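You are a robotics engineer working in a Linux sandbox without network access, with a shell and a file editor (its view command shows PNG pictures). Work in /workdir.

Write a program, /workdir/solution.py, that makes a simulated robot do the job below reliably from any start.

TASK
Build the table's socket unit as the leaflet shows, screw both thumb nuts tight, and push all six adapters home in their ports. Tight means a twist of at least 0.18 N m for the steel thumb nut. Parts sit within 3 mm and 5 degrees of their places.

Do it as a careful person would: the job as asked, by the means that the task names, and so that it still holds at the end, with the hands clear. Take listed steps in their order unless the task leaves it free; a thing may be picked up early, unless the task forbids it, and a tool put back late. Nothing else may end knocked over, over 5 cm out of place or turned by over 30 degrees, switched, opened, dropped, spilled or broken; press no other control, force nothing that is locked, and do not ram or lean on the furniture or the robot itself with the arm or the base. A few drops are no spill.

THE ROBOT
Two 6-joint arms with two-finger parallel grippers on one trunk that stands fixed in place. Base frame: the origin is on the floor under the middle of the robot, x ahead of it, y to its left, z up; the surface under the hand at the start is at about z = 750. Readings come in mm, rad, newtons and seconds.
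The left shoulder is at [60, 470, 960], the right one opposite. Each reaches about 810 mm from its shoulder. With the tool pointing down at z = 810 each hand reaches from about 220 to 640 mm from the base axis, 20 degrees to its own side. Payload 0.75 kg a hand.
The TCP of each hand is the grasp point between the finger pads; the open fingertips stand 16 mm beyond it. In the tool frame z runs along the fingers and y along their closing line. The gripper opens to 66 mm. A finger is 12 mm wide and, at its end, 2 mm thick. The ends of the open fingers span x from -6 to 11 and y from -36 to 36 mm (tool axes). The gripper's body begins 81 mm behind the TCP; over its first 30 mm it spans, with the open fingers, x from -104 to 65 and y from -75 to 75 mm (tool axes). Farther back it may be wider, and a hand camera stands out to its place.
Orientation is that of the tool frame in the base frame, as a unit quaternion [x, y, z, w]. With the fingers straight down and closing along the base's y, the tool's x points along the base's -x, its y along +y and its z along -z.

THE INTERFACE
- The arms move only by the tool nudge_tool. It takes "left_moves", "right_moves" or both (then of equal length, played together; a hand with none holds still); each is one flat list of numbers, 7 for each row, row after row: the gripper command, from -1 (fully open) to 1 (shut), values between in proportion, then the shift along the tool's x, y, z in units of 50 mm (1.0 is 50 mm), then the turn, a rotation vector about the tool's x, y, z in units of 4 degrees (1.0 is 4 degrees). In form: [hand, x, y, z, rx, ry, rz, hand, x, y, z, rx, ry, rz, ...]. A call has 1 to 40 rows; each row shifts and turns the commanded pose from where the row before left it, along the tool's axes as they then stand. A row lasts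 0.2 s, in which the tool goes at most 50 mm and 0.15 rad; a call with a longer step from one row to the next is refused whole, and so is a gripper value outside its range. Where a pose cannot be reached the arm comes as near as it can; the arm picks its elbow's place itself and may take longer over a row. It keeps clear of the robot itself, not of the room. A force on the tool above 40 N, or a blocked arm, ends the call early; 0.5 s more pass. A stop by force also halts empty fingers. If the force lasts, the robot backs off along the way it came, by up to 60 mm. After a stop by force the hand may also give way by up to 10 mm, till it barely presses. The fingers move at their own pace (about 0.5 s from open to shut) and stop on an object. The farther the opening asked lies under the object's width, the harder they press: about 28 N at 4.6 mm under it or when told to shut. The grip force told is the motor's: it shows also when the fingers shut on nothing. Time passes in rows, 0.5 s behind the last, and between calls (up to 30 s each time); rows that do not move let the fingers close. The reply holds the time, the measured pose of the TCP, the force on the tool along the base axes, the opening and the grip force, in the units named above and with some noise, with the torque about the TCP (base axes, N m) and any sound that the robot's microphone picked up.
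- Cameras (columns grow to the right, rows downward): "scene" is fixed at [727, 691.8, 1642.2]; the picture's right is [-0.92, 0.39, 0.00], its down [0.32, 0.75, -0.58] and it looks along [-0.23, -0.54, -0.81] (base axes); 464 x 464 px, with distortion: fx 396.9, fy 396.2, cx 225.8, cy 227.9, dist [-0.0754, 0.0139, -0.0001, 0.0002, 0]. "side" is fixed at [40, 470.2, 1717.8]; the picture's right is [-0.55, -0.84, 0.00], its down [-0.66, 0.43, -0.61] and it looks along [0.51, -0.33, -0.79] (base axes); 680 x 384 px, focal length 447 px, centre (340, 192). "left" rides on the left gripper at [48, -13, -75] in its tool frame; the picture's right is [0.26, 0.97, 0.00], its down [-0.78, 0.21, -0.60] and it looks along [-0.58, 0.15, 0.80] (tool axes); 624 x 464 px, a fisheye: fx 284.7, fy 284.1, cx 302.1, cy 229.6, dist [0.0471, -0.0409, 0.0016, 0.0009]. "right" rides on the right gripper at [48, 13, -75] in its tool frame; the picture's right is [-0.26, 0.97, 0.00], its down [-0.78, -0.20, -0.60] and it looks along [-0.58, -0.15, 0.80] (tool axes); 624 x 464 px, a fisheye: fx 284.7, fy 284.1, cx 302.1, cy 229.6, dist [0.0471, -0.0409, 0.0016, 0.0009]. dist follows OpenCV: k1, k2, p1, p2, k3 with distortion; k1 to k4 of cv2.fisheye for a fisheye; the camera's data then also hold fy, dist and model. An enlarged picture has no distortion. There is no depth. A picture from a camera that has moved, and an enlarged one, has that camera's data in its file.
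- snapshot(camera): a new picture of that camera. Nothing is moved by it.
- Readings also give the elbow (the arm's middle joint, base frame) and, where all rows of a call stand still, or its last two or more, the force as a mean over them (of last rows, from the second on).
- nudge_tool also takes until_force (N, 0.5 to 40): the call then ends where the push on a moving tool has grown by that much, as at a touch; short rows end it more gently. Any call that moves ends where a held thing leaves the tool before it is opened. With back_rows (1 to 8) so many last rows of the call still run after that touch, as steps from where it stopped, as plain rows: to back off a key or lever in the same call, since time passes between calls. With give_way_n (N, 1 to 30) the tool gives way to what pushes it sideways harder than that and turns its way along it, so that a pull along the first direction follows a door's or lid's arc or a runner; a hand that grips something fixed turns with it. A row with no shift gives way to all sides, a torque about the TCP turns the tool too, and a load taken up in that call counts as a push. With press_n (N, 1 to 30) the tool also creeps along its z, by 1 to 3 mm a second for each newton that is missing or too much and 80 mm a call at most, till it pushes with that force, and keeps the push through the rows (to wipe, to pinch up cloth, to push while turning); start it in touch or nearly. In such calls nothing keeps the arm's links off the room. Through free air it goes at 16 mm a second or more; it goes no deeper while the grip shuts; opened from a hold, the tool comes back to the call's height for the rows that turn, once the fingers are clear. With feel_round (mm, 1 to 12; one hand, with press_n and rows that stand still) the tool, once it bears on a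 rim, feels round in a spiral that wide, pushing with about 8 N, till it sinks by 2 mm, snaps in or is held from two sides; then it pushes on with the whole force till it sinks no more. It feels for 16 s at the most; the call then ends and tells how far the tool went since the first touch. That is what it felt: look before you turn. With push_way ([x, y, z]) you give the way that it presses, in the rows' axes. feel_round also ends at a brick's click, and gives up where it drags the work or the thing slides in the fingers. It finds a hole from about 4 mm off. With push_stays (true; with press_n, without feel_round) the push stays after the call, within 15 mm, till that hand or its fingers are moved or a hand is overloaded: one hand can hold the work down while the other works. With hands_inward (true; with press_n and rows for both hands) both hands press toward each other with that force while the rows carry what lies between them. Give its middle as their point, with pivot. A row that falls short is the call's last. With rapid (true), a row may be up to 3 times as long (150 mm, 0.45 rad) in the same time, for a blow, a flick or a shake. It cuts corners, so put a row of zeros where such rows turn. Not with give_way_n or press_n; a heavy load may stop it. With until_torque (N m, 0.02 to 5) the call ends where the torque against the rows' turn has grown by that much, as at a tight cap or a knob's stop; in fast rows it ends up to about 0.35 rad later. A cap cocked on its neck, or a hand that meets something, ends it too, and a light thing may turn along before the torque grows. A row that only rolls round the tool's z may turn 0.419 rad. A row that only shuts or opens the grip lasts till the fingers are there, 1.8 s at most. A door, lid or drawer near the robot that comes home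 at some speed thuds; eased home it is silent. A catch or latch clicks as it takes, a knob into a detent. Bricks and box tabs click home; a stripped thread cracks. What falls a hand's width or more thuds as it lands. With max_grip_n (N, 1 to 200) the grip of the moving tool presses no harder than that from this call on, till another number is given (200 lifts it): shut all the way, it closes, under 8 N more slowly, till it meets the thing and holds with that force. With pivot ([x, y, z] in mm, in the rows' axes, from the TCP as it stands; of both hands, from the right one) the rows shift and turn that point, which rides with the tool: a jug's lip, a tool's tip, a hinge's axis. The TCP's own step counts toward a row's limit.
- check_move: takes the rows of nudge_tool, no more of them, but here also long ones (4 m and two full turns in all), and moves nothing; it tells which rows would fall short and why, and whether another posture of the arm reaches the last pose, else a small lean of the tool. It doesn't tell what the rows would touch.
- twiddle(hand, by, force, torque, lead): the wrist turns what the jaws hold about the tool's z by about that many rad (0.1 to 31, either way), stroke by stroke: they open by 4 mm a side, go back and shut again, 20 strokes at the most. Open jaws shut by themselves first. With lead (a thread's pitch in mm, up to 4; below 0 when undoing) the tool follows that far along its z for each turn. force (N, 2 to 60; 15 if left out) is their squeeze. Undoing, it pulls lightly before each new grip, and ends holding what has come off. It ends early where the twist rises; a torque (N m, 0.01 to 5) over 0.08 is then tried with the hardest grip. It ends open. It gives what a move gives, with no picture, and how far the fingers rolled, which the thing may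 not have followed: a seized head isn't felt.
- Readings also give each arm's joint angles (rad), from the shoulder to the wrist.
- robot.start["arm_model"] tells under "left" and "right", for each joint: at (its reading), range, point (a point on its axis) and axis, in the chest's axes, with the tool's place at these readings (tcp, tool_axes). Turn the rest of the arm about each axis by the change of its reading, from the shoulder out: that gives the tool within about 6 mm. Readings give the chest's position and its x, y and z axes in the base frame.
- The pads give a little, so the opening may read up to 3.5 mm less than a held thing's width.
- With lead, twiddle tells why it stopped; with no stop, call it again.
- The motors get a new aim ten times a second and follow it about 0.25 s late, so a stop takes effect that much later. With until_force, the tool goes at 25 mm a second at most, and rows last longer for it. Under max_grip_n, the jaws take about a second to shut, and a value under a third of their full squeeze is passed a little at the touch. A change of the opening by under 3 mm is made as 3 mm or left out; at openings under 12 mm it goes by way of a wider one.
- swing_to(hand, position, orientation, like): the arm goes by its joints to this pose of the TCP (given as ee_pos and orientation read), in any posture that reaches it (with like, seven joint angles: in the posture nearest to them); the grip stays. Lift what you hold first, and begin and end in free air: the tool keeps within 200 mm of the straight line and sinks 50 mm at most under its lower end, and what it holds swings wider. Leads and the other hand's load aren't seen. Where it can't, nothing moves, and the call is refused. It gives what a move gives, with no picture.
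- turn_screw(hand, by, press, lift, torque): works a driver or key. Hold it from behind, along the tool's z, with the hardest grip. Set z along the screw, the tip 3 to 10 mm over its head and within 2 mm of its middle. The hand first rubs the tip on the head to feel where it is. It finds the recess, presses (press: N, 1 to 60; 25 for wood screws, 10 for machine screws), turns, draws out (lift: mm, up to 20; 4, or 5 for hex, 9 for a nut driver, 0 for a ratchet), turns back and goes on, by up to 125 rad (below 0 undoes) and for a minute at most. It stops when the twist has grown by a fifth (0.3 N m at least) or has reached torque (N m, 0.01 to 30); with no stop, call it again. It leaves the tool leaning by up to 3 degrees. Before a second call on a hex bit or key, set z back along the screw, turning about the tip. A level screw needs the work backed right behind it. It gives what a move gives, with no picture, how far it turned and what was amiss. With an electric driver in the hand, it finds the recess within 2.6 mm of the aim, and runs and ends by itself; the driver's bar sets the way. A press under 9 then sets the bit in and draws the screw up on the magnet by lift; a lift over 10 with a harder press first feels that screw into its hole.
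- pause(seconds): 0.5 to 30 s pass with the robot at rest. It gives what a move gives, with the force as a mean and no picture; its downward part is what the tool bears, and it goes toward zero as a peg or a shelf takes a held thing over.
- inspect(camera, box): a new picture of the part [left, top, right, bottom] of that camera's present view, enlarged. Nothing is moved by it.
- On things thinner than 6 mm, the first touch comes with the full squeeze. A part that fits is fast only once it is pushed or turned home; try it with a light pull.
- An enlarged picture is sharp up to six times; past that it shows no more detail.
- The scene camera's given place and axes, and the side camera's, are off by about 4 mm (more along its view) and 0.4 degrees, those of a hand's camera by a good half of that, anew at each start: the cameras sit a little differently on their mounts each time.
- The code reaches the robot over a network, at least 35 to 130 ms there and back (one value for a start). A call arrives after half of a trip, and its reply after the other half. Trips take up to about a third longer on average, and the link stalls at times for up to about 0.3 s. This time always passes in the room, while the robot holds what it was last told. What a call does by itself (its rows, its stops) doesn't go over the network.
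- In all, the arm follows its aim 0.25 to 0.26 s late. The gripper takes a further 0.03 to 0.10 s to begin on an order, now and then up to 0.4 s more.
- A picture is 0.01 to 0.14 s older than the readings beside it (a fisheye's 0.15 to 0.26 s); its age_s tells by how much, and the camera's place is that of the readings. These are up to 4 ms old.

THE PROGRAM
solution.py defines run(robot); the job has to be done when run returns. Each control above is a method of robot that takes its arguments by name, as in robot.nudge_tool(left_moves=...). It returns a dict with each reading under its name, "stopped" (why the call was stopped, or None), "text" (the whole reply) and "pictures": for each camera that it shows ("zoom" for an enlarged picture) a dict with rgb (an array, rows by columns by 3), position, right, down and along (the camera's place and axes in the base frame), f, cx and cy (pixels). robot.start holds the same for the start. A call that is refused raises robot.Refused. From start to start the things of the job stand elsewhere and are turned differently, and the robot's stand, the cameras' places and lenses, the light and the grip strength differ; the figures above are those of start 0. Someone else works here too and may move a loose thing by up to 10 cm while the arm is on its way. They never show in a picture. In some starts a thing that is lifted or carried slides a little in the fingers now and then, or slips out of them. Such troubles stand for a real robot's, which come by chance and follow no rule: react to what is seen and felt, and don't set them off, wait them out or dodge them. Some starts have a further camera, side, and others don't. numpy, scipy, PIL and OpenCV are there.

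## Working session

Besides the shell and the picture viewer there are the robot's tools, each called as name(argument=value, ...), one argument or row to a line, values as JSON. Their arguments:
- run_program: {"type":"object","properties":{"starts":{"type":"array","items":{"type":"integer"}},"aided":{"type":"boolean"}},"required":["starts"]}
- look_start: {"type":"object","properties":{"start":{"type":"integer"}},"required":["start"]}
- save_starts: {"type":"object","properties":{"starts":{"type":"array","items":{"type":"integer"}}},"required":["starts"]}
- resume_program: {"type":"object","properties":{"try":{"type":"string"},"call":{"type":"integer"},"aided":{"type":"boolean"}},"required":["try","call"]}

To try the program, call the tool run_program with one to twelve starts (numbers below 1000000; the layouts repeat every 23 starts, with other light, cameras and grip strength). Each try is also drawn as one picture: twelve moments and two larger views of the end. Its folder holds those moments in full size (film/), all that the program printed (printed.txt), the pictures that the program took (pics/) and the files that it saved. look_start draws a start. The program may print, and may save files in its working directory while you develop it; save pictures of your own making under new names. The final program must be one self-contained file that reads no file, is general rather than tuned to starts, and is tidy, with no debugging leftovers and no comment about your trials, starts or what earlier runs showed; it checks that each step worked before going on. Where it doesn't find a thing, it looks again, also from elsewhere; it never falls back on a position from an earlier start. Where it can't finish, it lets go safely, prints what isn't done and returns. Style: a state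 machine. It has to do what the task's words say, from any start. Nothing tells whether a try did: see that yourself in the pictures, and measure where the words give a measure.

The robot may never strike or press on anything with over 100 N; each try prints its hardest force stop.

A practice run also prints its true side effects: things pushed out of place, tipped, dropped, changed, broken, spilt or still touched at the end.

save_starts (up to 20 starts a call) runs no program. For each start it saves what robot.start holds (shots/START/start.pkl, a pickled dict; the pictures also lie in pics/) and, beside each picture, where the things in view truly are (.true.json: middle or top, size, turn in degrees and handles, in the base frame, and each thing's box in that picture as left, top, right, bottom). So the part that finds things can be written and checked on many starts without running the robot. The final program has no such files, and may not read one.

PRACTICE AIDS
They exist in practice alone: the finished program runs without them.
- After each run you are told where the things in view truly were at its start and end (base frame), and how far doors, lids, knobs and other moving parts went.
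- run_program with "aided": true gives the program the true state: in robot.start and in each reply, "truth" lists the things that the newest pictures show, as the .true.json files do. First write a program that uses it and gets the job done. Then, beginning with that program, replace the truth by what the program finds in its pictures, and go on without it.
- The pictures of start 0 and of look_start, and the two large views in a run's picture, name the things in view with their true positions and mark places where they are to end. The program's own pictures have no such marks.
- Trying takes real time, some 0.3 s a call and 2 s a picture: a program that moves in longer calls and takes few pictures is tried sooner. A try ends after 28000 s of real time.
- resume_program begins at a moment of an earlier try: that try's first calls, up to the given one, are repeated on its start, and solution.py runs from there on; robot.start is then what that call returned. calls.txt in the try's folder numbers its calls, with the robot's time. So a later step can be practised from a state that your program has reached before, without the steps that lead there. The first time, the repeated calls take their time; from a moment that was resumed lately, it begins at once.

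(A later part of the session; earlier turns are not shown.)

```bash
cd /workdir; cat src/40_arm.py
```

```text
# ---------------------------------------------------------------- the arms

TABLE_Z = 750.0
UPPER_ARM, UPPER_BEND, FOREARM, HAND = np.hypot(60, 300), np.arctan2(60, 300), 300.0, 199.7
JOINT_LOW = np.array([-1.7, -1.2, 0.50, -2.2, 0.28, -2.9])
JOINT_HIGH = np.array([2.2, 1.17, 2.60, 2.2, 2.10, 2.9])
SAG = np.array([0, -41e-6, -25e-6, 0, 0, 0])
FRICTION = np.array([1.0, 12.0, 4.5, 2.5, 3.5, 4.5]) / 1000
FULL_OPENING = 66.0


def hand_pointing(yaw, tilt=0.0):
    """The tool with its -x toward yaw, and its fingers tilted that way from straight down."""
    return turn(Z, yaw) @ turn(Y, -tilt) @ frame(np.diag([-1.0, 1.0, -1.0]))


class Arm:
    """One arm: its geometry, its readings, the errors learnt so far, and what it was last told."""

    def __init__(self, name, start):
        self.name = name
        self.side = 1 if name == "left" else -1
        self.shoulder = np.array([60.0, 470.0 * self.side, 960.0])
        self.signs = np.array([-self.side, 1, 1, -self.side, 1, -self.side])
        self.offsets, self.mount_error = np.zeros(6), np.zeros(6)
        self.slack = np.array([-FRICTION, FRICTION])
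        self.read(start)
        self.camera = Picture(start["pictures"][name])
        self.told_mount = inverse(self.told) @ self.camera.told_pose
        self.aim, self.aim_joints, self.ways = self.told, self.readings, np.ones(6, int)
        self.aim_known = False
        self.grip = -1.0
        self.load = None

    def read(self, reply):
        name = self.name
        self.readings = np.delete(np.array(reply[name + "_joint angles"], float), 2)
        self.told = frame(Rotation.from_quat(reply[name + "_orientation"]).as_matrix(), reply[name + "_ee_pos"])
        self.opening, self.squeeze = reply[name + "_width"], reply[name + "_grasp_force"]
        self.force = np.array(reply.get(name + "_mean force", reply[name + "_wrist_force"]))
        self.torque = np.array(reply[name + "_wrist_torque"])

    def chain(self, joints):
        """The tool's pose, a point on each joint's axis, and the axes."""
        angles = joints * self.signs
        waist = rot(Z * angles[0])
        upper = waist @ rot(Y * angles[1])
        fore = upper @ rot(Y * angles[2])
        rolled = fore @ rot(Z * angles[3])
        hand = rolled @ rot(Y * angles[4])
        elbow = self.shoulder + upper @ (60, 0, 300)
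        wrist = elbow + FOREARM * fore[:, 2]
        tool = frame(hand @ rot(Z * angles[5]), wrist + HAND * hand[:, 2])
        axes = np.array([Z, waist[:, 1], waist[:, 1], fore[:, 2], rolled[:, 1], hand[:, 2]]) * self.signs[:, None]
        return tool, np.array([self.shoulder, self.shoulder, elbow, wrist, wrist, wrist]), axes

    def pose_at(self, joints):
        return self.chain(joints)[0]

    def twists(self, joints):
        """How the hand moves with each joint, as columns in the room's axes."""
        _, points, axes = self.chain(joints)
        return np.r_[axes.T, np.cross(points, axes).T]

    def joints_for(self, poses):
        """The joint angles for one tool pose or a stack of them; not a number out of reach."""
        wrist = poses[..., :3, 3] - HAND * poses[..., :3, 2] - self.shoulder
        waist, out = np.arctan2(wrist[..., 1], wrist[..., 0]), np.hypot(wrist[..., 0], wrist[..., 1])
        cosine = ((wrist ** 2).sum(-1) - UPPER_ARM ** 2 - FOREARM ** 2) / (2 * UPPER_ARM * FOREARM)
        bend = np.arccos(np.where(np.abs(cosine) <= 1, cosine, np.nan))
        upper = np.arctan2(out, wrist[..., 2]) - np.arctan2(FOREARM * np.sin(bend), UPPER_ARM + FOREARM * cosine)
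        c, s, cw, sw = np.cos(upper + bend), np.sin(upper + bend), np.cos(waist), np.sin(waist)
        fore = np.array([[c * cw, c * sw, -s], [-sw, cw, 0 * s], [s * cw, s * sw, c]])
        m = np.einsum("ij...,...jk->ik...", fore, poses[..., :3, :3])
        angles = [waist, upper - UPPER_BEND, bend + UPPER_BEND, np.arctan2(m[1, 2], m[0, 2]),
                  np.arccos(np.clip(m[2, 2], -1, 1)), np.arctan2(m[2, 1], -m[2, 0])]
        return np.stack(angles, -1) * self.signs

    def room_left(self, poses):
        """How far, in radians, the joints stay inside their working ranges; below 0 out of them."""
        readings = self.joints_for(poses) - self.offsets
        return np.nan_to_num(np.minimum(readings - JOINT_LOW, JOINT_HIGH - readings), nan=-1.0).min(-1)

    def correction(self, readings):
        """Takes poses as the robot tells them to where they truly are."""
        return self.pose_at(readings + self.offsets) @ inverse(self.pose_at(readings))

    @property
    def joints(self):
        return self.readings + self.offsets

    @property
    def tool(self):
        return self.correction(self.readings) @ self.told

    @property
    def mount(self):
        return self.told_mount @ small_move(self.mount_error)

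    def sag(self, joints):
        tool, points, axes = self.chain(joints)
        return SAG * (np.cross(apply(tool, (0, 0, -100)) - points, -Z) * axes).sum(1)

    def lead(self, joints, ways):
        """How far the motors' aim has to lie from the angles at which the joints are to come to rest."""
        return self.sag(joints) + self.slack[ways, np.arange(6)] - self.offsets

    def learn_slack(self, which, gain):
        rest = self.aim_joints - self.readings - self.sag(self.joints)
        for k in np.nonzero(which)[0]:
            self.slack[self.ways[k], k] += gain * np.clip(rest[k] - self.slack[self.ways[k], k], -0.02, 0.02)


class Calibration:
    """Learns the joints' offsets, the cameras' seats and the housing's place from sightings of the housing."""

    PRIOR = np.r_[rad([1.2, 1.2, 1.2, 2.5, 2.5, 2.5]), rad([0.3] * 3), 1.5, 1.5, 3.0]
    UNEXPLAINED = 0.12, 0.4

    def __init__(self, arms):
        self.arms = arms
        self.sightings = []
        self.housing = self.first_housing = None
        self.housing_prior = np.r_[rad([0.02, 0.02, 6.0]), 40.0, 40.0, 0.2]
        self.covariance = np.diag(np.r_[self.PRIOR, self.PRIOR, self.housing_prior] ** 2)

    def _camera(self, arm, readings, told_camera):
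        """A hand camera's pose, and how it depends on the unknowns."""
        pose = arm.correction(readings) @ told_camera @ small_move(arm.mount_error)
        slope = np.zeros((6, 30))
        first = 12 * self.arms.index(arm)
        slope[:, first:first + 12] = np.c_[arm.twists(readings + arm.offsets), adjoint(pose)]
        return pose, slope

    def _against_housing(self, slope):
        return slope - np.c_[np.zeros((6, 24)), adjoint(self.housing)]

    def place(self, picture):
        """Sets where a hand camera's picture was taken from, and how sure that is."""
        picture.pose, slope = self._camera(picture.arm, picture.readings, picture.told_pose)
        rest = spread(picture.pose, *self.UNEXPLAINED)
        picture.doubt = slope @ self.covariance @ slope.T + rest
        if self.housing is not None:
            slope = self._against_housing(slope)
            picture.housing_doubt = slope @ self.covariance @ slope.T + rest

    def gain(self, arm, joints):
        """How much a sighting from these joint angles would tell."""
        readings = joints - arm.offsets
        camera, slope = self._camera(arm, readings, arm.pose_at(readings) @ arm.told_mount)
        slope, noise = self._against_housing(slope), spread(camera, *self.UNEXPLAINED)
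        return np.linalg.slogdet(np.eye(6) + slope @ self.covariance @ slope.T @ np.linalg.inv(noise))[1] / 2

    def guess_housing(self, pose):
        self.housing = self.first_housing = pose

    def add(self, picture, fit):
        outward = adjoint(picture.pose)
        information = outward.T @ fit.evidence @ outward + 1e-6 * np.eye(6)
        noise = np.linalg.inv(information) + spread(np.eye(4), *self.UNEXPLAINED)
        self.sightings.append((picture.arm, picture.readings, picture.told_pose,
                               inverse(picture.pose) @ fit.pose, np.linalg.inv(noise)))
        for _ in range(3):
            self._improve()
        self.place(picture)

    def _improve(self):
        weights = np.r_[self.PRIOR, self.PRIOR, self.housing_prior] ** -2.0
        state = np.concatenate([np.r_[arm.offsets, arm.mount_error] for arm in self.arms]
                               + [twist_of(inverse(self.first_housing) @ self.housing)])
        normal, pull = np.diag(weights), -weights * state
        for index, (arm, readings, told_camera, seen, information) in enumerate(self.sightings):
            camera, slope = self._camera(arm, readings, told_camera)
            slope = adjoint(inverse(camera)) @ self._against_housing(slope)
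            miss = twist_of(inverse(camera) @ self.housing @ inverse(seen))
            newest = index == len(self.sightings) - 1
            trust = 1.0 if newest and index < 8 else 1 / (1 + miss @ information @ miss / 40)
            normal += trust * slope.T @ information @ slope
            pull += trust * slope.T @ information @ miss
        self.covariance = np.linalg.inv(normal)
        step = self.covariance @ pull
        for arm, part in zip(self.arms, (step[:12], step[12:24])):
            arm.offsets, arm.mount_error = arm.offsets + part[:6], arm.mount_error + part[6:]
        self.housing = self.housing @ small_move(step[24:])


class Blocked(Exception):
    """A move was stopped or couldn't be made."""


def eased(count):
    """Parts of a way, one for each row, that begin and end gently."""
    speeds = np.minimum(np.minimum(np.arange(1, count + 1), np.arange(count, 0, -1)) / 2.5, 1.0)
    return np.cumsum(speeds) / speeds.sum()


def row_count(mm, radians, speed, spin):
    need = max(mm / speed, radians / spin)
    return int(np.ceil(need + 1.7)) if need > 1.2 else 1 + int(need > 0.4) + int(need > 0.8)


class Rig:
    """Moves the arms and takes the pictures. Poses are true ones, as far as the calibration knows."""

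    def __init__(self, robot):
        self.robot = robot
        self.reply = robot.start
        self.left, self.right = self.arms = [Arm(name, robot.start) for name in ("left", "right")]
        self.calibration = Calibration(self.arms)

    def call(self, control, **arguments):
        try:
            self.reply = getattr(self.robot, control)(**arguments)
        except self.robot.Refused as refusal:
            raise Blocked(f"{control} was refused: {refusal}") from refusal
        for arm in self.arms:
            if arm.name + "_ee_pos" in self.reply:
                arm.read(self.reply)
        return self.reply

    def picture(self, arm, points=None, widest=200):
        """A picture from a hand's camera; if points are given, enlarged round them."""
        if points is None:
            data = self.call("snapshot", camera=arm.name)["pictures"][arm.name]
        else:
            pixels = arm.camera.project(apply(inverse(arm.tool @ arm.mount), points))
            low, high = pixels.min(0), pixels.max(0)
            half = np.clip((high - low).max() / 2 + 14, 54, widest)
            middle = np.clip((low + high) / 2, half, arm.camera.size - half)
            box = [int(v) for v in (*middle - half, *middle + half)]
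            data = self.call("inspect", camera=arm.name, box=box)["pictures"]["zoom"]
        picture = Picture(data)
        picture.arm, picture.readings = arm, arm.readings
        picture.blockers = [planes_in(inverse(arm.mount), planes) for planes in finger_solids(arm.opening)]
        self.calibration.place(picture)
        return picture

    def sync(self, arm, joints=None):
        """Gives the arm an absolute aim, so that rows start from a known one."""
        joints = arm.joints if joints is None else joints
        aim_joints = joints - arm.offsets + arm.sag(joints)
        aim = arm.pose_at(aim_joints)
        self.call("swing_to", hand=arm.name, position=aim[:3, 3].tolist(),
                  orientation=Rotation.from_matrix(aim[:3, :3]).as_quat().tolist(),
                  like=np.insert(aim_joints, 2, 0).tolist())
        arm.aim, arm.aim_joints, arm.aim_known = aim, aim_joints, not self.reply["stopped"]

    def lose_aim(self, arm):
        """After a call that has set the aim by itself."""
        arm.aim_joints = arm.readings + arm.sag(arm.joints)
        arm.aim, arm.aim_known = arm.pose_at(arm.aim_joints), False

    @staticmethod
    def rows_through(arm, aims):
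        """Rows that lead the arm's aim through these joint angles."""
        rows = []
        for joints in aims:
            pose = arm.pose_at(joints)
            step = inverse(arm.aim) @ pose
            count = int(max(norm(step[:3, 3]) / 49, norm(rotvec(step)) / 0.147)) + 1
            for k in range(count):
                part = inverse(between(np.eye(4), step, k / count)) @ between(np.eye(4), step, (k + 1) / count)
                rows.append([arm.grip, *part[:3, 3] / 50, *rotvec(part) / rad(4)])
            arm.aim, arm.aim_joints = pose, joints
        return rows

    @staticmethod
    def aims_for(arm, path):
        """The motors' aims along a path of joint angles, with a lead against weight and friction."""
        aims, last = [], arm.joints
        for joints in path:
            turned = np.abs(joints - last) > 0.0015
            arm.ways = np.where(turned, joints > last, arm.ways).astype(int)
            last = np.where(turned, joints, last)
            aims.append(joints + arm.lead(joints, arm.ways))
        return aims

    def play(self, rows, rest=0, **options):
        """Plays rows, given for each arm that moves. Returns why they were stopped, if they were."""
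        length = max(len(own) for own in rows.values()) + rest
        rows = {arm: own + [[arm.grip] + [0.0] * 6] * (length - len(own)) for arm, own in rows.items()}
        for first in range(0, length, 40):
            moves = {arm.name + "_moves": np.ravel(own[first:first + 40]).tolist() for arm, own in rows.items()}
            if self.call("nudge_tool", **moves, **options)["stopped"]:
                for arm in rows:
                    self.lose_aim(arm)
                break
        return self.reply["stopped"]

    def follow(self, paths, rest=0, free=True, **options):
        """Takes each arm along its path of joint angles; free tells that it ends in touch with nothing."""
        before = {arm: arm.joints for arm in paths}
        rows = {arm: self.rows_through(arm, self.aims_for(arm, path)) for arm, path in paths.items()}
        stopped = self.play(rows, rest, **options)
        if stopped and free:
            raise Blocked(stopped)
        for arm in paths:
            if free and arm.aim_known:
                arm.learn_slack(np.abs(arm.joints - before[arm]) > 0.02, 0.3)
        return stopped

    @staticmethod
    def line(arm, start, goal, speed=30.0, spin=0.1):
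        """The joint angles along a straight way of the tool."""
        step = inverse(start) @ goal
        parts = eased(row_count(norm(step[:3, 3]), norm(rotvec(step)), speed, spin))
        path = arm.joints_for(np.array([between(start, goal, part) for part in parts]))
        if np.isnan(path).any() or np.abs(np.diff(np.r_[[arm.joints_for(start)], path], axis=0)).max() > 1.0:
            raise Blocked("a straight way is out of reach")
        return list(path)

    @staticmethod
    def sweep(arm, start, goal):
        """The joint angles along an even turn of all joints."""
        poses = [arm.pose_at(start + (goal - start) * part) for part in np.linspace(0, 1, 7)]
        steps = [inverse(a) @ b for a, b in zip(poses, poses[1:])]
        mm, radians = max(norm(step[:3, 3]) for step in steps), max(norm(rotvec(step)) for step in steps)
        return [start + (goal - start) * part for part in eased(row_count(6 * mm, 6 * radians, 46, 0.138))]

    def glide(self, arm, goal, speed=30.0, rest=0, free=True, **options):
        return self.follow({arm: self.line(arm, arm.tool, goal, speed)}, rest, free, **options)

    def settle(self, arm, goal, point=(0, 0, 0), mm=(0.5, 0.5, 1.5), degrees=0.6, tries=5):
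        """Brings a point that rides with the tool to its place in the goal, moving as few joints as will do."""
        scale = np.r_[rad(degrees) * np.ones(3), mm]
        for _ in range(tries):
            tool = arm.tool
            spot = apply(tool, point)
            miss = np.r_[rotvec(goal @ inverse(tool)), apply(goal, point) - spot] / scale
            if max(np.abs(miss[:3]).max(), norm(miss[3:5]), abs(miss[5])) <= 1:
                return True
            slope = adjoint(shift(*-spot)) @ arm.twists(arm.joints) / scale[:, None]
            options = []
            for which in itertools.product((True, False), repeat=5):
                which = np.array([True, *which])
                change = np.zeros(6)
                change[which] = np.linalg.lstsq(slope[:, which], miss, rcond=None)[0]
                scatter = (np.linalg.norm(slope, axis=0) * (0.0008, 0.0012, 0.0025, 0.004, 0.004, 0.005))[which]
                options.append((norm(miss - slope @ change) ** 2 + (scatter ** 2).sum(), change))
            change = min(options, key=lambda option: option[0])[1]
            turning = np.abs(change) > 0.0006
            arm.ways = np.where(turning, change > 0, arm.ways).astype(int)
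            joints = arm.joints + change
            aim = np.where(turning, joints + arm.lead(joints, arm.ways), arm.aim_joints)
            if self.play({arm: self.rows_through(arm, [aim])}):
                raise Blocked(self.reply["stopped"])
            arm.learn_slack(turning, 0.8)
        return False

    def set_opening(self, arm, opening, **options):
        """An opening of 0 grips."""
        arm.grip = float(np.clip(1 - 2 * opening / FULL_OPENING, -1, 1))
        self.play({arm: []}, 1, **options)
```

```bash
cd /workdir; cat src/50_room.py src/55_things.py src/60_plan.py src/70_bench.py
```

```text
# ---------------------------------------------------------------- keeping clear of things

def grid(low, high, step):
    axes = [np.linspace(a, b, int(np.ceil((b - a) / step)) + 1) for a, b in zip(low, high)]
    return np.array(list(itertools.product(*axes)))


def balls_filling(low, high, radius):
    """Rows (x, y, z, radius) of balls that line a box from inside."""
    low, high = np.add(low, 0.8 * radius), np.subtract(high, 0.8 * radius)
    points = grid(low, np.maximum(low, high), 1.3 * radius)
    points = points[(np.isclose(points, low) | np.isclose(points, np.maximum(low, high))).any(1)]
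    return np.c_[points, np.full(len(points), radius)]


def finger_balls():
    """One finger, its y counted outward from half the opening."""
    levels = [16, -39, -50, -60, -81]
    outline = np.array([(-5.5, 6.5, 0, 2.5), (-20, 19, 3, 20), (-24, 28, 5.5, 23), (-25, 29, 6, 23), (-19, 19, 7, 23)])
    balls = []
    for z in (15, 12, 9, 6, 2, -2, -7, -12, -18, -25, -33, -42, -52, -63, -74):
        x0, x1, y0, y1 = (np.interp(-z, -np.array(levels), column) for column in outline.T)
        radius = (y1 - y0) / 2
        for x in np.linspace(x0 + radius, x1 - radius, int(np.ceil((x1 - x0) / max(1.5 * radius, 3.5)))):
            balls.append((x, (y0 + y1) / 2, z, radius))
    return np.array(balls)


FINGER_BALLS = finger_balls()
BODY_BALLS = np.concatenate([
    balls_filling((-28, -75, -105), (28, 75, -81), 10), balls_filling((43, -26, -98), (66, 26, -69), 8),
    balls_filling((-116, -32, -138), (-62, 32, -83), 12), balls_filling((-70, -30, -150), (50, 30, -95), 20),
    balls_filling((-45, -50, -235), (45, 50, -105), 28)])


def hand_balls(opening):
    finger = FINGER_BALLS + (0, opening / 2, 0, 0)
    return np.concatenate([finger, finger * (1, -1, 1, 1), BODY_BALLS])


def box_balls(pose, low, high, radius=3.0):
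    balls = balls_filling(low, high, min(radius, 0.5 * np.subtract(high, low).min()))
    return np.c_[apply(pose, balls[:, :3]), balls[:, 3]]


class Obstacles:
    """Boxes, each given as (pose, low corner, high corner), and the table top."""

    def __init__(self, boxes, table=True):
        self.table = table
        self.halves = [np.subtract(high, low) / 2 for _, low, high in boxes]
        self.inward = [inverse(pose @ shift(*np.add(low, high) / 2)) for pose, low, high in boxes]

    def gaps(self, poses, balls, enough=30.0):
        """For each pose, the least gap between the balls that ride with it and any obstacle, up to enough."""
        poses = np.reshape(poses, (-1, 4, 4))
        points = balls[:, :3] @ poses[:, :3, :3].transpose(0, 2, 1) + poses[:, None, :3, 3]
        radii = np.broadcast_to(balls[:, 3], points.shape[:2])
        lowest = points[..., 2] - radii
        gaps = np.minimum(lowest.min(1) - TABLE_Z, enough) if self.table else np.full(len(poses), enough)
        owner = np.broadcast_to(np.arange(len(poses))[:, None], radii.shape).ravel()
        points, radii, lowest = points.reshape(-1, 3), radii.ravel(), lowest.ravel()
        for inward, half in zip(self.inward, self.halves):
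            top = inverse(inward)[2, 3] + np.abs(inward[:3, 2]) @ half
            near = np.nonzero(lowest < top + enough)[0]
            beyond = np.abs(apply(inward, points[near])) - half
            close = beyond.max(1) < enough + radii[near]
            beyond, near = beyond[close], near[close]
            distance = np.linalg.norm(np.maximum(beyond, 0), axis=1) + np.minimum(beyond.max(1), 0)
            np.minimum.at(gaps, owner[near], distance - radii[near])
        return gaps


def route(arm, start, goal, obstacles, balls, margin=14.0):
    """Joint angles to pass through from start to goal, keeping the balls clear of the obstacles."""
    end_gaps = obstacles.gaps([arm.pose_at(start), arm.pose_at(goal)], balls)

    def clear(a, b):
        count = int(np.abs(b - a) @ (30, 30, 25, 10, 12, 8)) + 3
        poses = np.array([arm.pose_at(a + (b - a) * part) for part in np.linspace(0, 1, count)])
        need = np.full(count, margin)
        for end, gap in zip((start, goal), end_gaps):
            away = np.linalg.norm(poses[:, :3, 3] - arm.pose_at(end)[:3, 3], axis=1)
            need = np.minimum(need, gap - 1 + 0.1 * away)
        return (obstacles.gaps(poses, balls) >= need).all()

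    def raised(joints, amount):
        return np.maximum(joints - amount * np.array([0, 1.0, -0.35, 0, -0.5, 0]), JOINT_LOW)

    def drawn_in(joints):
        return np.r_[joints[0], 0.0, 1.55, 0.0, 1.45, joints[5]]

    ways = [[]]
    for amount in (0.1, 0.2, 0.35):
        ways += [[raised((start + goal) / 2, amount)], [raised(start, amount), raised(goal, amount)]]
    for amount in (0.1, 0.25):
        ways.append([raised(start, amount), drawn_in(start), drawn_in(goal), raised(goal, amount)])
    for way in ways:
        stops = [start, *way, goal]
        if all(clear(a, b) for a, b in zip(stops, stops[1:])):
            return stops
    raise Blocked("no clear way was found")


VIEW_TURNS = np.array([hand_pointing(rad(yaw), rad(tilt)) @ turn(X, rad(lean))
                       for yaw in range(0, 360, 15) for tilt in range(-55, 46, 10) for lean in (-20, 0, 20)])


def viewpoints(arm, target, distance, upward=0.15):
    """Tool poses within reach from which the camera has the target a little above its middle."""
    cameras = VIEW_TURNS @ arm.mount
    ways = unit(cameras[:, :3, 2] - upward * cameras[:, :3, 1])
    cameras[:, :3, 3] = target - distance * ways
    poses = cameras @ inverse(arm.mount)
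    keep = arm.room_left(poses) > 0.05
    return poses[keep], ways[keep]


def effort(start, joints):
    """About how many seconds it takes to go from the joint angles start to others."""
    return np.linalg.norm((joints - start) * (2.6, 2.4, 1.9, 1.4, 1.4, 1.4), axis=-1)


def first_clear(poses, costs, obstacles, balls, margin):
    """The cheapest of the poses that keeps the margin, or None."""
    order = np.argsort(costs)
    order = order[np.isfinite(costs[order])]
    for first in range(0, len(order), 12):
        batch = order[first:first + 12]
        good = batch[obstacles.gaps(poses[batch], balls, margin + 1) >= margin]
        if len(good):
            return poses[good[0]]
    return None
# ---------------------------------------------------------------- the parts, and ways to hold them

PAD = 10.0
HALF_TURN = turn(Z, np.pi)
Grasp = namedtuple("Grasp", "pose width cost")
Grasp.__doc__ = "The tool's pose in a part's axes, the width between the fingers, and how poor a hold it is."


def pinch(point, yaw, tilt):
    """The tool with its pads on a point of a part."""
    return shift(*point) @ hand_pointing(rad(yaw), rad(tilt)) @ shift(z=-PAD)


def module_grasps(colour):
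    grasps = []
    for yaw, tilt in itertools.product((0, 90, 180, 270), range(-55, 56, 5)):
        width = HEAD_DEPTH if yaw % 180 == 0 else MODULE_WIDTH[colour] - 4
        z = SHOULDER + 1.5 + 6 * np.cos(rad(tilt)) + 6 * abs(np.sin(rad(tilt)))
        along = -np.tan(rad(tilt)) * (z - (SHOULDER + MODULE_TOP) / 2 - 1)
        point = (-along * np.cos(rad(yaw)), -along * np.sin(rad(yaw)), z)
        grasps.append(Grasp(pinch(point, yaw, tilt), width, (tilt / 45) ** 2))
    return grasps


def plug_grasps(colour):
    width, depth, height, _ = PLUGS[colour]
    grasps = []
    for yaw, tilt, part in itertools.product((0, 90, 180, 270), range(-130, 131, 5), (0.5, 0.72)):
        thin = yaw % 180 == 0
        if abs(tilt) <= 65 or not thin:
            grasps.append(Grasp(pinch((0, 0, part * height), yaw, tilt), depth if thin else width,
                                (min(abs(tilt), 65) / 55) ** 2 + 0.3 * (part > 0.6) + 0.2 * (not thin)))
    return grasps


def nut_grasps():
    return [Grasp(pinch((0, 0, 10), yaw, tilt), 2 * NUT_RADIUS, (min(abs(tilt), 60) / 40) ** 2)
            for yaw, tilt in itertools.product(range(0, 360, 15), range(-50, 51, 10))]


class Part:
    """One thing to be built in. Its pose is None till it is found."""

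    def __init__(self, kind, colour, shape, grasps):
        self.kind, self.colour, self.shape, self.grasps = kind, colour, shape, grasps
        self.name = f"{colour} {kind}"
        self.boxes = list(shape.boxes)
        if kind == "plug":
            width, depth, _, tip = PLUGS[colour]
            self.boxes.append((np.array([-0.35 * width, -0.25 * depth, -tip]), np.array([0.35 * width, 0.25 * depth, 0])))
        self.corners = np.concatenate([box_corners(low, high) for low, high in self.boxes])
        self.middle = (shape.boxes[0][0] + shape.boxes[-1][1]) / 2
        self.balls = np.concatenate([box_balls(np.eye(4), low, high, 7.0 if kind == "hood" else 4.0)
                                     for low, high in self.boxes])
        self.pose = None
        self.done = False

    def placed_boxes(self):
        return [(self.pose, low, high) for low, high in self.boxes]

    def solids(self):
        return [planes_in(self.pose, planes) for planes in self.shape.solids]


def all_parts():
    """The parts in the leaflet's order."""
    return ([Part("module", colour, module_shape(colour), module_grasps(colour)) for colour in BAYS]
            + [Part("hood", "grey", hood_shape(), [])]
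            + [Part("nut", place, nut_shape(), nut_grasps()) for place in ("first", "second")]
            + [Part("plug", colour, plug_shape(colour), plug_grasps(colour)) for colour in PLUGS])
# ---------------------------------------------------------------- planning how a part gets to its place

HOVER, LIFT = 50.0, 45.0
Step = namedtuple("Step", "arm grasp goal last")
Step.__doc__ = "One carry: the arm, its grasp, the part's pose afterwards, and whether that is its final place."


def ways_in_and_out(tools):
    """For each tool pose: itself, backed off along the fingers, and lifted."""
    backed = [tools @ shift(z=-distance) for distance in (0, 12, 28, HOVER)]
    lifted = [shift(z=height) @ tools for height in (15, LIFT)]
    return np.stack(backed + lifted, 1)


def finger_room(obstacles, tool, width, plays):
    """The best play for each finger beside a part, and the gap that the hand then has on its way."""
    poses = ways_in_and_out(tool[None])[0]
    lifted = obstacles.gaps(poses[4:], hand_balls(width), 12).min()
    best = (-np.inf, plays[0])
    for play in plays:
        if play > best[0]:
            gap = obstacles.gaps(poses[:4], hand_balls(min(width + 2 * play, FULL_OPENING)), 12).min()
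            best = max(best, (min(gap, play, lifted), play))
    return best[1], best[0]


class Stance:
    """What each grasp costs an arm on a part in one pose. Gaps are worked out when they are asked for."""

    def __init__(self, arm, grasps, pose, obstacles, plays=(11.0, 7.0, 4.0)):
        self.arm, self.grasps, self.pose, self.obstacles, self.plays = arm, grasps, pose, obstacles, plays
        self.tools = pose @ np.array([grasp.pose for grasp in grasps])
        room = arm.room_left(ways_in_and_out(self.tools)).min(1)
        slope = np.degrees(np.arccos(np.clip(-self.tools[:, 2, 2], -1, 1)))
        self.costs = np.where((room > 0) & (slope < 66), 1.5 * np.exp(-room / 0.1) + (slope / 60) ** 4, np.inf)
        self.checked = ~np.isfinite(self.costs)

    def check(self, index):
        """Adds the cost of a tight gap; tells whether that had been done before."""
        if self.checked[index]:
            return True
        _, gap = finger_room(self.obstacles, self.tools[index], self.grasps[index].width, self.plays)
        self.costs[index] += 6 * np.exp(-gap / 1.5) if gap > 0.6 else np.inf
        self.checked[index] = True
        return False


def plan_carries(part, arms, goals, spots, obstacles, goal_obstacles, most=3):
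    """The cheapest chain of carries from where the part lies to one of the goals, by way of the spots."""
    own = np.array([grasp.cost for grasp in part.grasps])
    starts = [Stance(arm, part.grasps, part.pose, obstacles) for arm in arms]
    ends = [[Stance(arm, part.grasps, goal, goal_obstacles, (2.5,)) for arm in arms] for goal in goals]
    stops = [[Stance(arm, part.grasps, spot, obstacles) for arm in arms] for spot in spots]

    def table(places):
        return np.array([[stance.costs for stance in place] for place in places])

    def hops(first, second, weight):
        costs = (table(first)[:, None] + table(second)[None] + weight * own + 4.0).reshape(len(first), len(second), -1)
        return costs.min(2), costs.argmin(2)

    for count in range(1, most + 1):
        while spots or count == 1:
            layers = [[starts]] + [stops] * (count - 1) + [ends]
            total, trail = np.zeros(1), []
            for k in range(count):
                costs, choices = hops(layers[k], layers[k + 1], 1.0 if k == count - 1 else 0.3)
                sums = total[:, None] + costs
                total = sums.min(0)
                trail.append((sums.argmin(0), choices))
            if not total.min() < 4.0 * count + (6.0 if count < most else 30.0):
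                break
            place, steps, sure = int(total.argmin()), [], True
            for k in reversed(range(count)):
                before = trail[k][0][place]
                side, index = divmod(int(trail[k][1][before, place]), len(own))
                source, target = layers[k][before][side], layers[k + 1][place][side]
                sure &= source.check(index) & target.check(index)
                steps.insert(0, Step(arms[side], part.grasps[index], target.pose, k == count - 1))
                place = before
            if sure:
                return steps
    return None
# ---------------------------------------------------------------- what stands on the table, and moving among it

PARKED = np.array([0.2, -0.3, 1.75, 0.0, 1.5, 0.3])
HOUSING_BOXES = [((-162.4, -44.8, 0), (162.4, 44.8, 3.5)), ((-153.5, -26.2, 0), (153.5, 26.2, RIM))] + [
    ((x - half, -half, 0), (x + half, half, top))
    for x in (-STUD_X, STUD_X) for half, top in ((6.5, COLLAR_TOP), (3.0, STUD_TOP))]
HOUSING_CORNERS = box_corners((-162, -45, 0), (162, 45, RIM))
MODULE_TRAY_BOXES = [((-45, -37, 0), (135, 213, 10))]
PLUG_TRAY_BOXES = [((-45, -35, 0), (135, 135, 24.5)), ((-45, -112, 0), (135, -35, 8))] + [
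    ((x - 2.5, -82.5, 0), (x + 2.5, -77.5, 20)) for x in (0, 85)]


class Trouble(Exception):
    """A step didn't work out and has to be thought over."""


class Bench:
    """Knows where things are, and takes the hands and cameras to them."""

    def __init__(self, robot):
        self.rig = Rig(robot)
        self.arms, self.calibration = self.rig.arms, self.rig.calibration
        self.parts = all_parts()
        self.housing_shape = housing_shape()
        self.fixtures = []

    @property
    def housing(self):
        return self.calibration.housing

    def part(self, colour, kind):
        return next(part for part in self.parts if (part.colour, part.kind) == (colour, kind))

    def lying(self, *skip):
        held = [arm.load for arm in self.arms]
        return [part for part in self.parts if part.pose is not None and part not in skip and part not in held]

    def fixed_boxes(self):
        return self.fixtures + [(self.housing, low, high) for low, high in HOUSING_BOXES]

    def obstacles(self, *skip):
        return Obstacles(self.fixed_boxes() + [box for part in self.lying(*skip) for box in part.placed_boxes()])

    def solids(self, *skip):
        """What can hide a part from a camera."""
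        fixed = [planes_in(pose, box_planes(np.add(low, 0.4), np.subtract(high, 0.4)))
                 for pose, low, high in self.fixed_boxes()]
        return fixed + [planes for part in self.lying(*skip) for planes in part.solids()]

    @staticmethod
    def hold(arm):
        """The pose of the held part in the tool's axes."""
        return arm.mount @ arm.load_in_view

    def balls(self, arm):
        balls = hand_balls(arm.opening)
        if arm.load is not None:
            own = arm.load.balls
            balls = np.r_[balls, np.c_[apply(self.hold(arm), own[:, :3]), own[:, 3]]]
        return balls

    def travel(self, arm, goal, rest=1):
        """Takes a hand to a pose, or to joint angles, once the other hand is out of the way."""
        for other in self.arms:
            if other is not arm and np.abs(other.joints - PARKED).max() > 0.2:
                self.swing(other, PARKED, 0)
        self.swing(arm, arm.joints_for(goal) if goal.shape == (4, 4) else goal, rest)

    def swing(self, arm, joints, rest):
        if np.isnan(joints).any():
            raise Blocked("a pose is out of reach")
        stops = route(arm, arm.joints, joints, self.obstacles(), self.balls(arm))
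        if not arm.aim_known:
            self.rig.sync(arm, stops[0] - (0, 0.02, 0, 0, 0, 0))
        self.rig.follow({arm: [q for a, b in zip(stops, stops[1:]) for q in self.rig.sweep(arm, a, b)]}, rest)

    def fit_housing(self, picture, solids=()):
        """Where the housing lies as this picture sees it; the calibration learns from that."""
        solids = [*solids, *(planes for part in self.lying() for planes in part.solids())]
        fit = fit_shape(picture, self.housing_shape, self.housing, picture.housing_doubt, solids)
        if fit.support < 0.6 or fit.count < 40:
            return None
        seen = inverse(picture.pose) @ fit.pose
        self.calibration.add(picture, fit)
        return picture.pose @ seen

    def fit_part(self, picture, part, degrees, mm, **options):
        """Fits a part that lies near its known pose; the doubts are about and along the room's axes."""
        middle = shift(*apply(part.pose, part.middle))
        return fit_shape(picture, part.shape, part.pose, spread(middle, degrees, mm), self.solids(part), **options)

    def fit_load(self, picture, degrees=(0.7, 3.0, 0.7), mm=(1.5, 0.8, 1.5)):
        """Fits the held part; the doubts are about and along the tool's axes."""
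        arm = picture.arm
        pads = picture.pose @ inverse(arm.mount) @ shift(z=PAD)
        return fit_shape(picture, arm.load.shape, picture.pose @ arm.load_in_view, spread(pads, degrees, mm),
                         self.solids())

    def load_solids(self, picture):
        return [planes_in(picture.pose @ picture.arm.load_in_view, planes) for planes in picture.arm.load.shape.solids]
```

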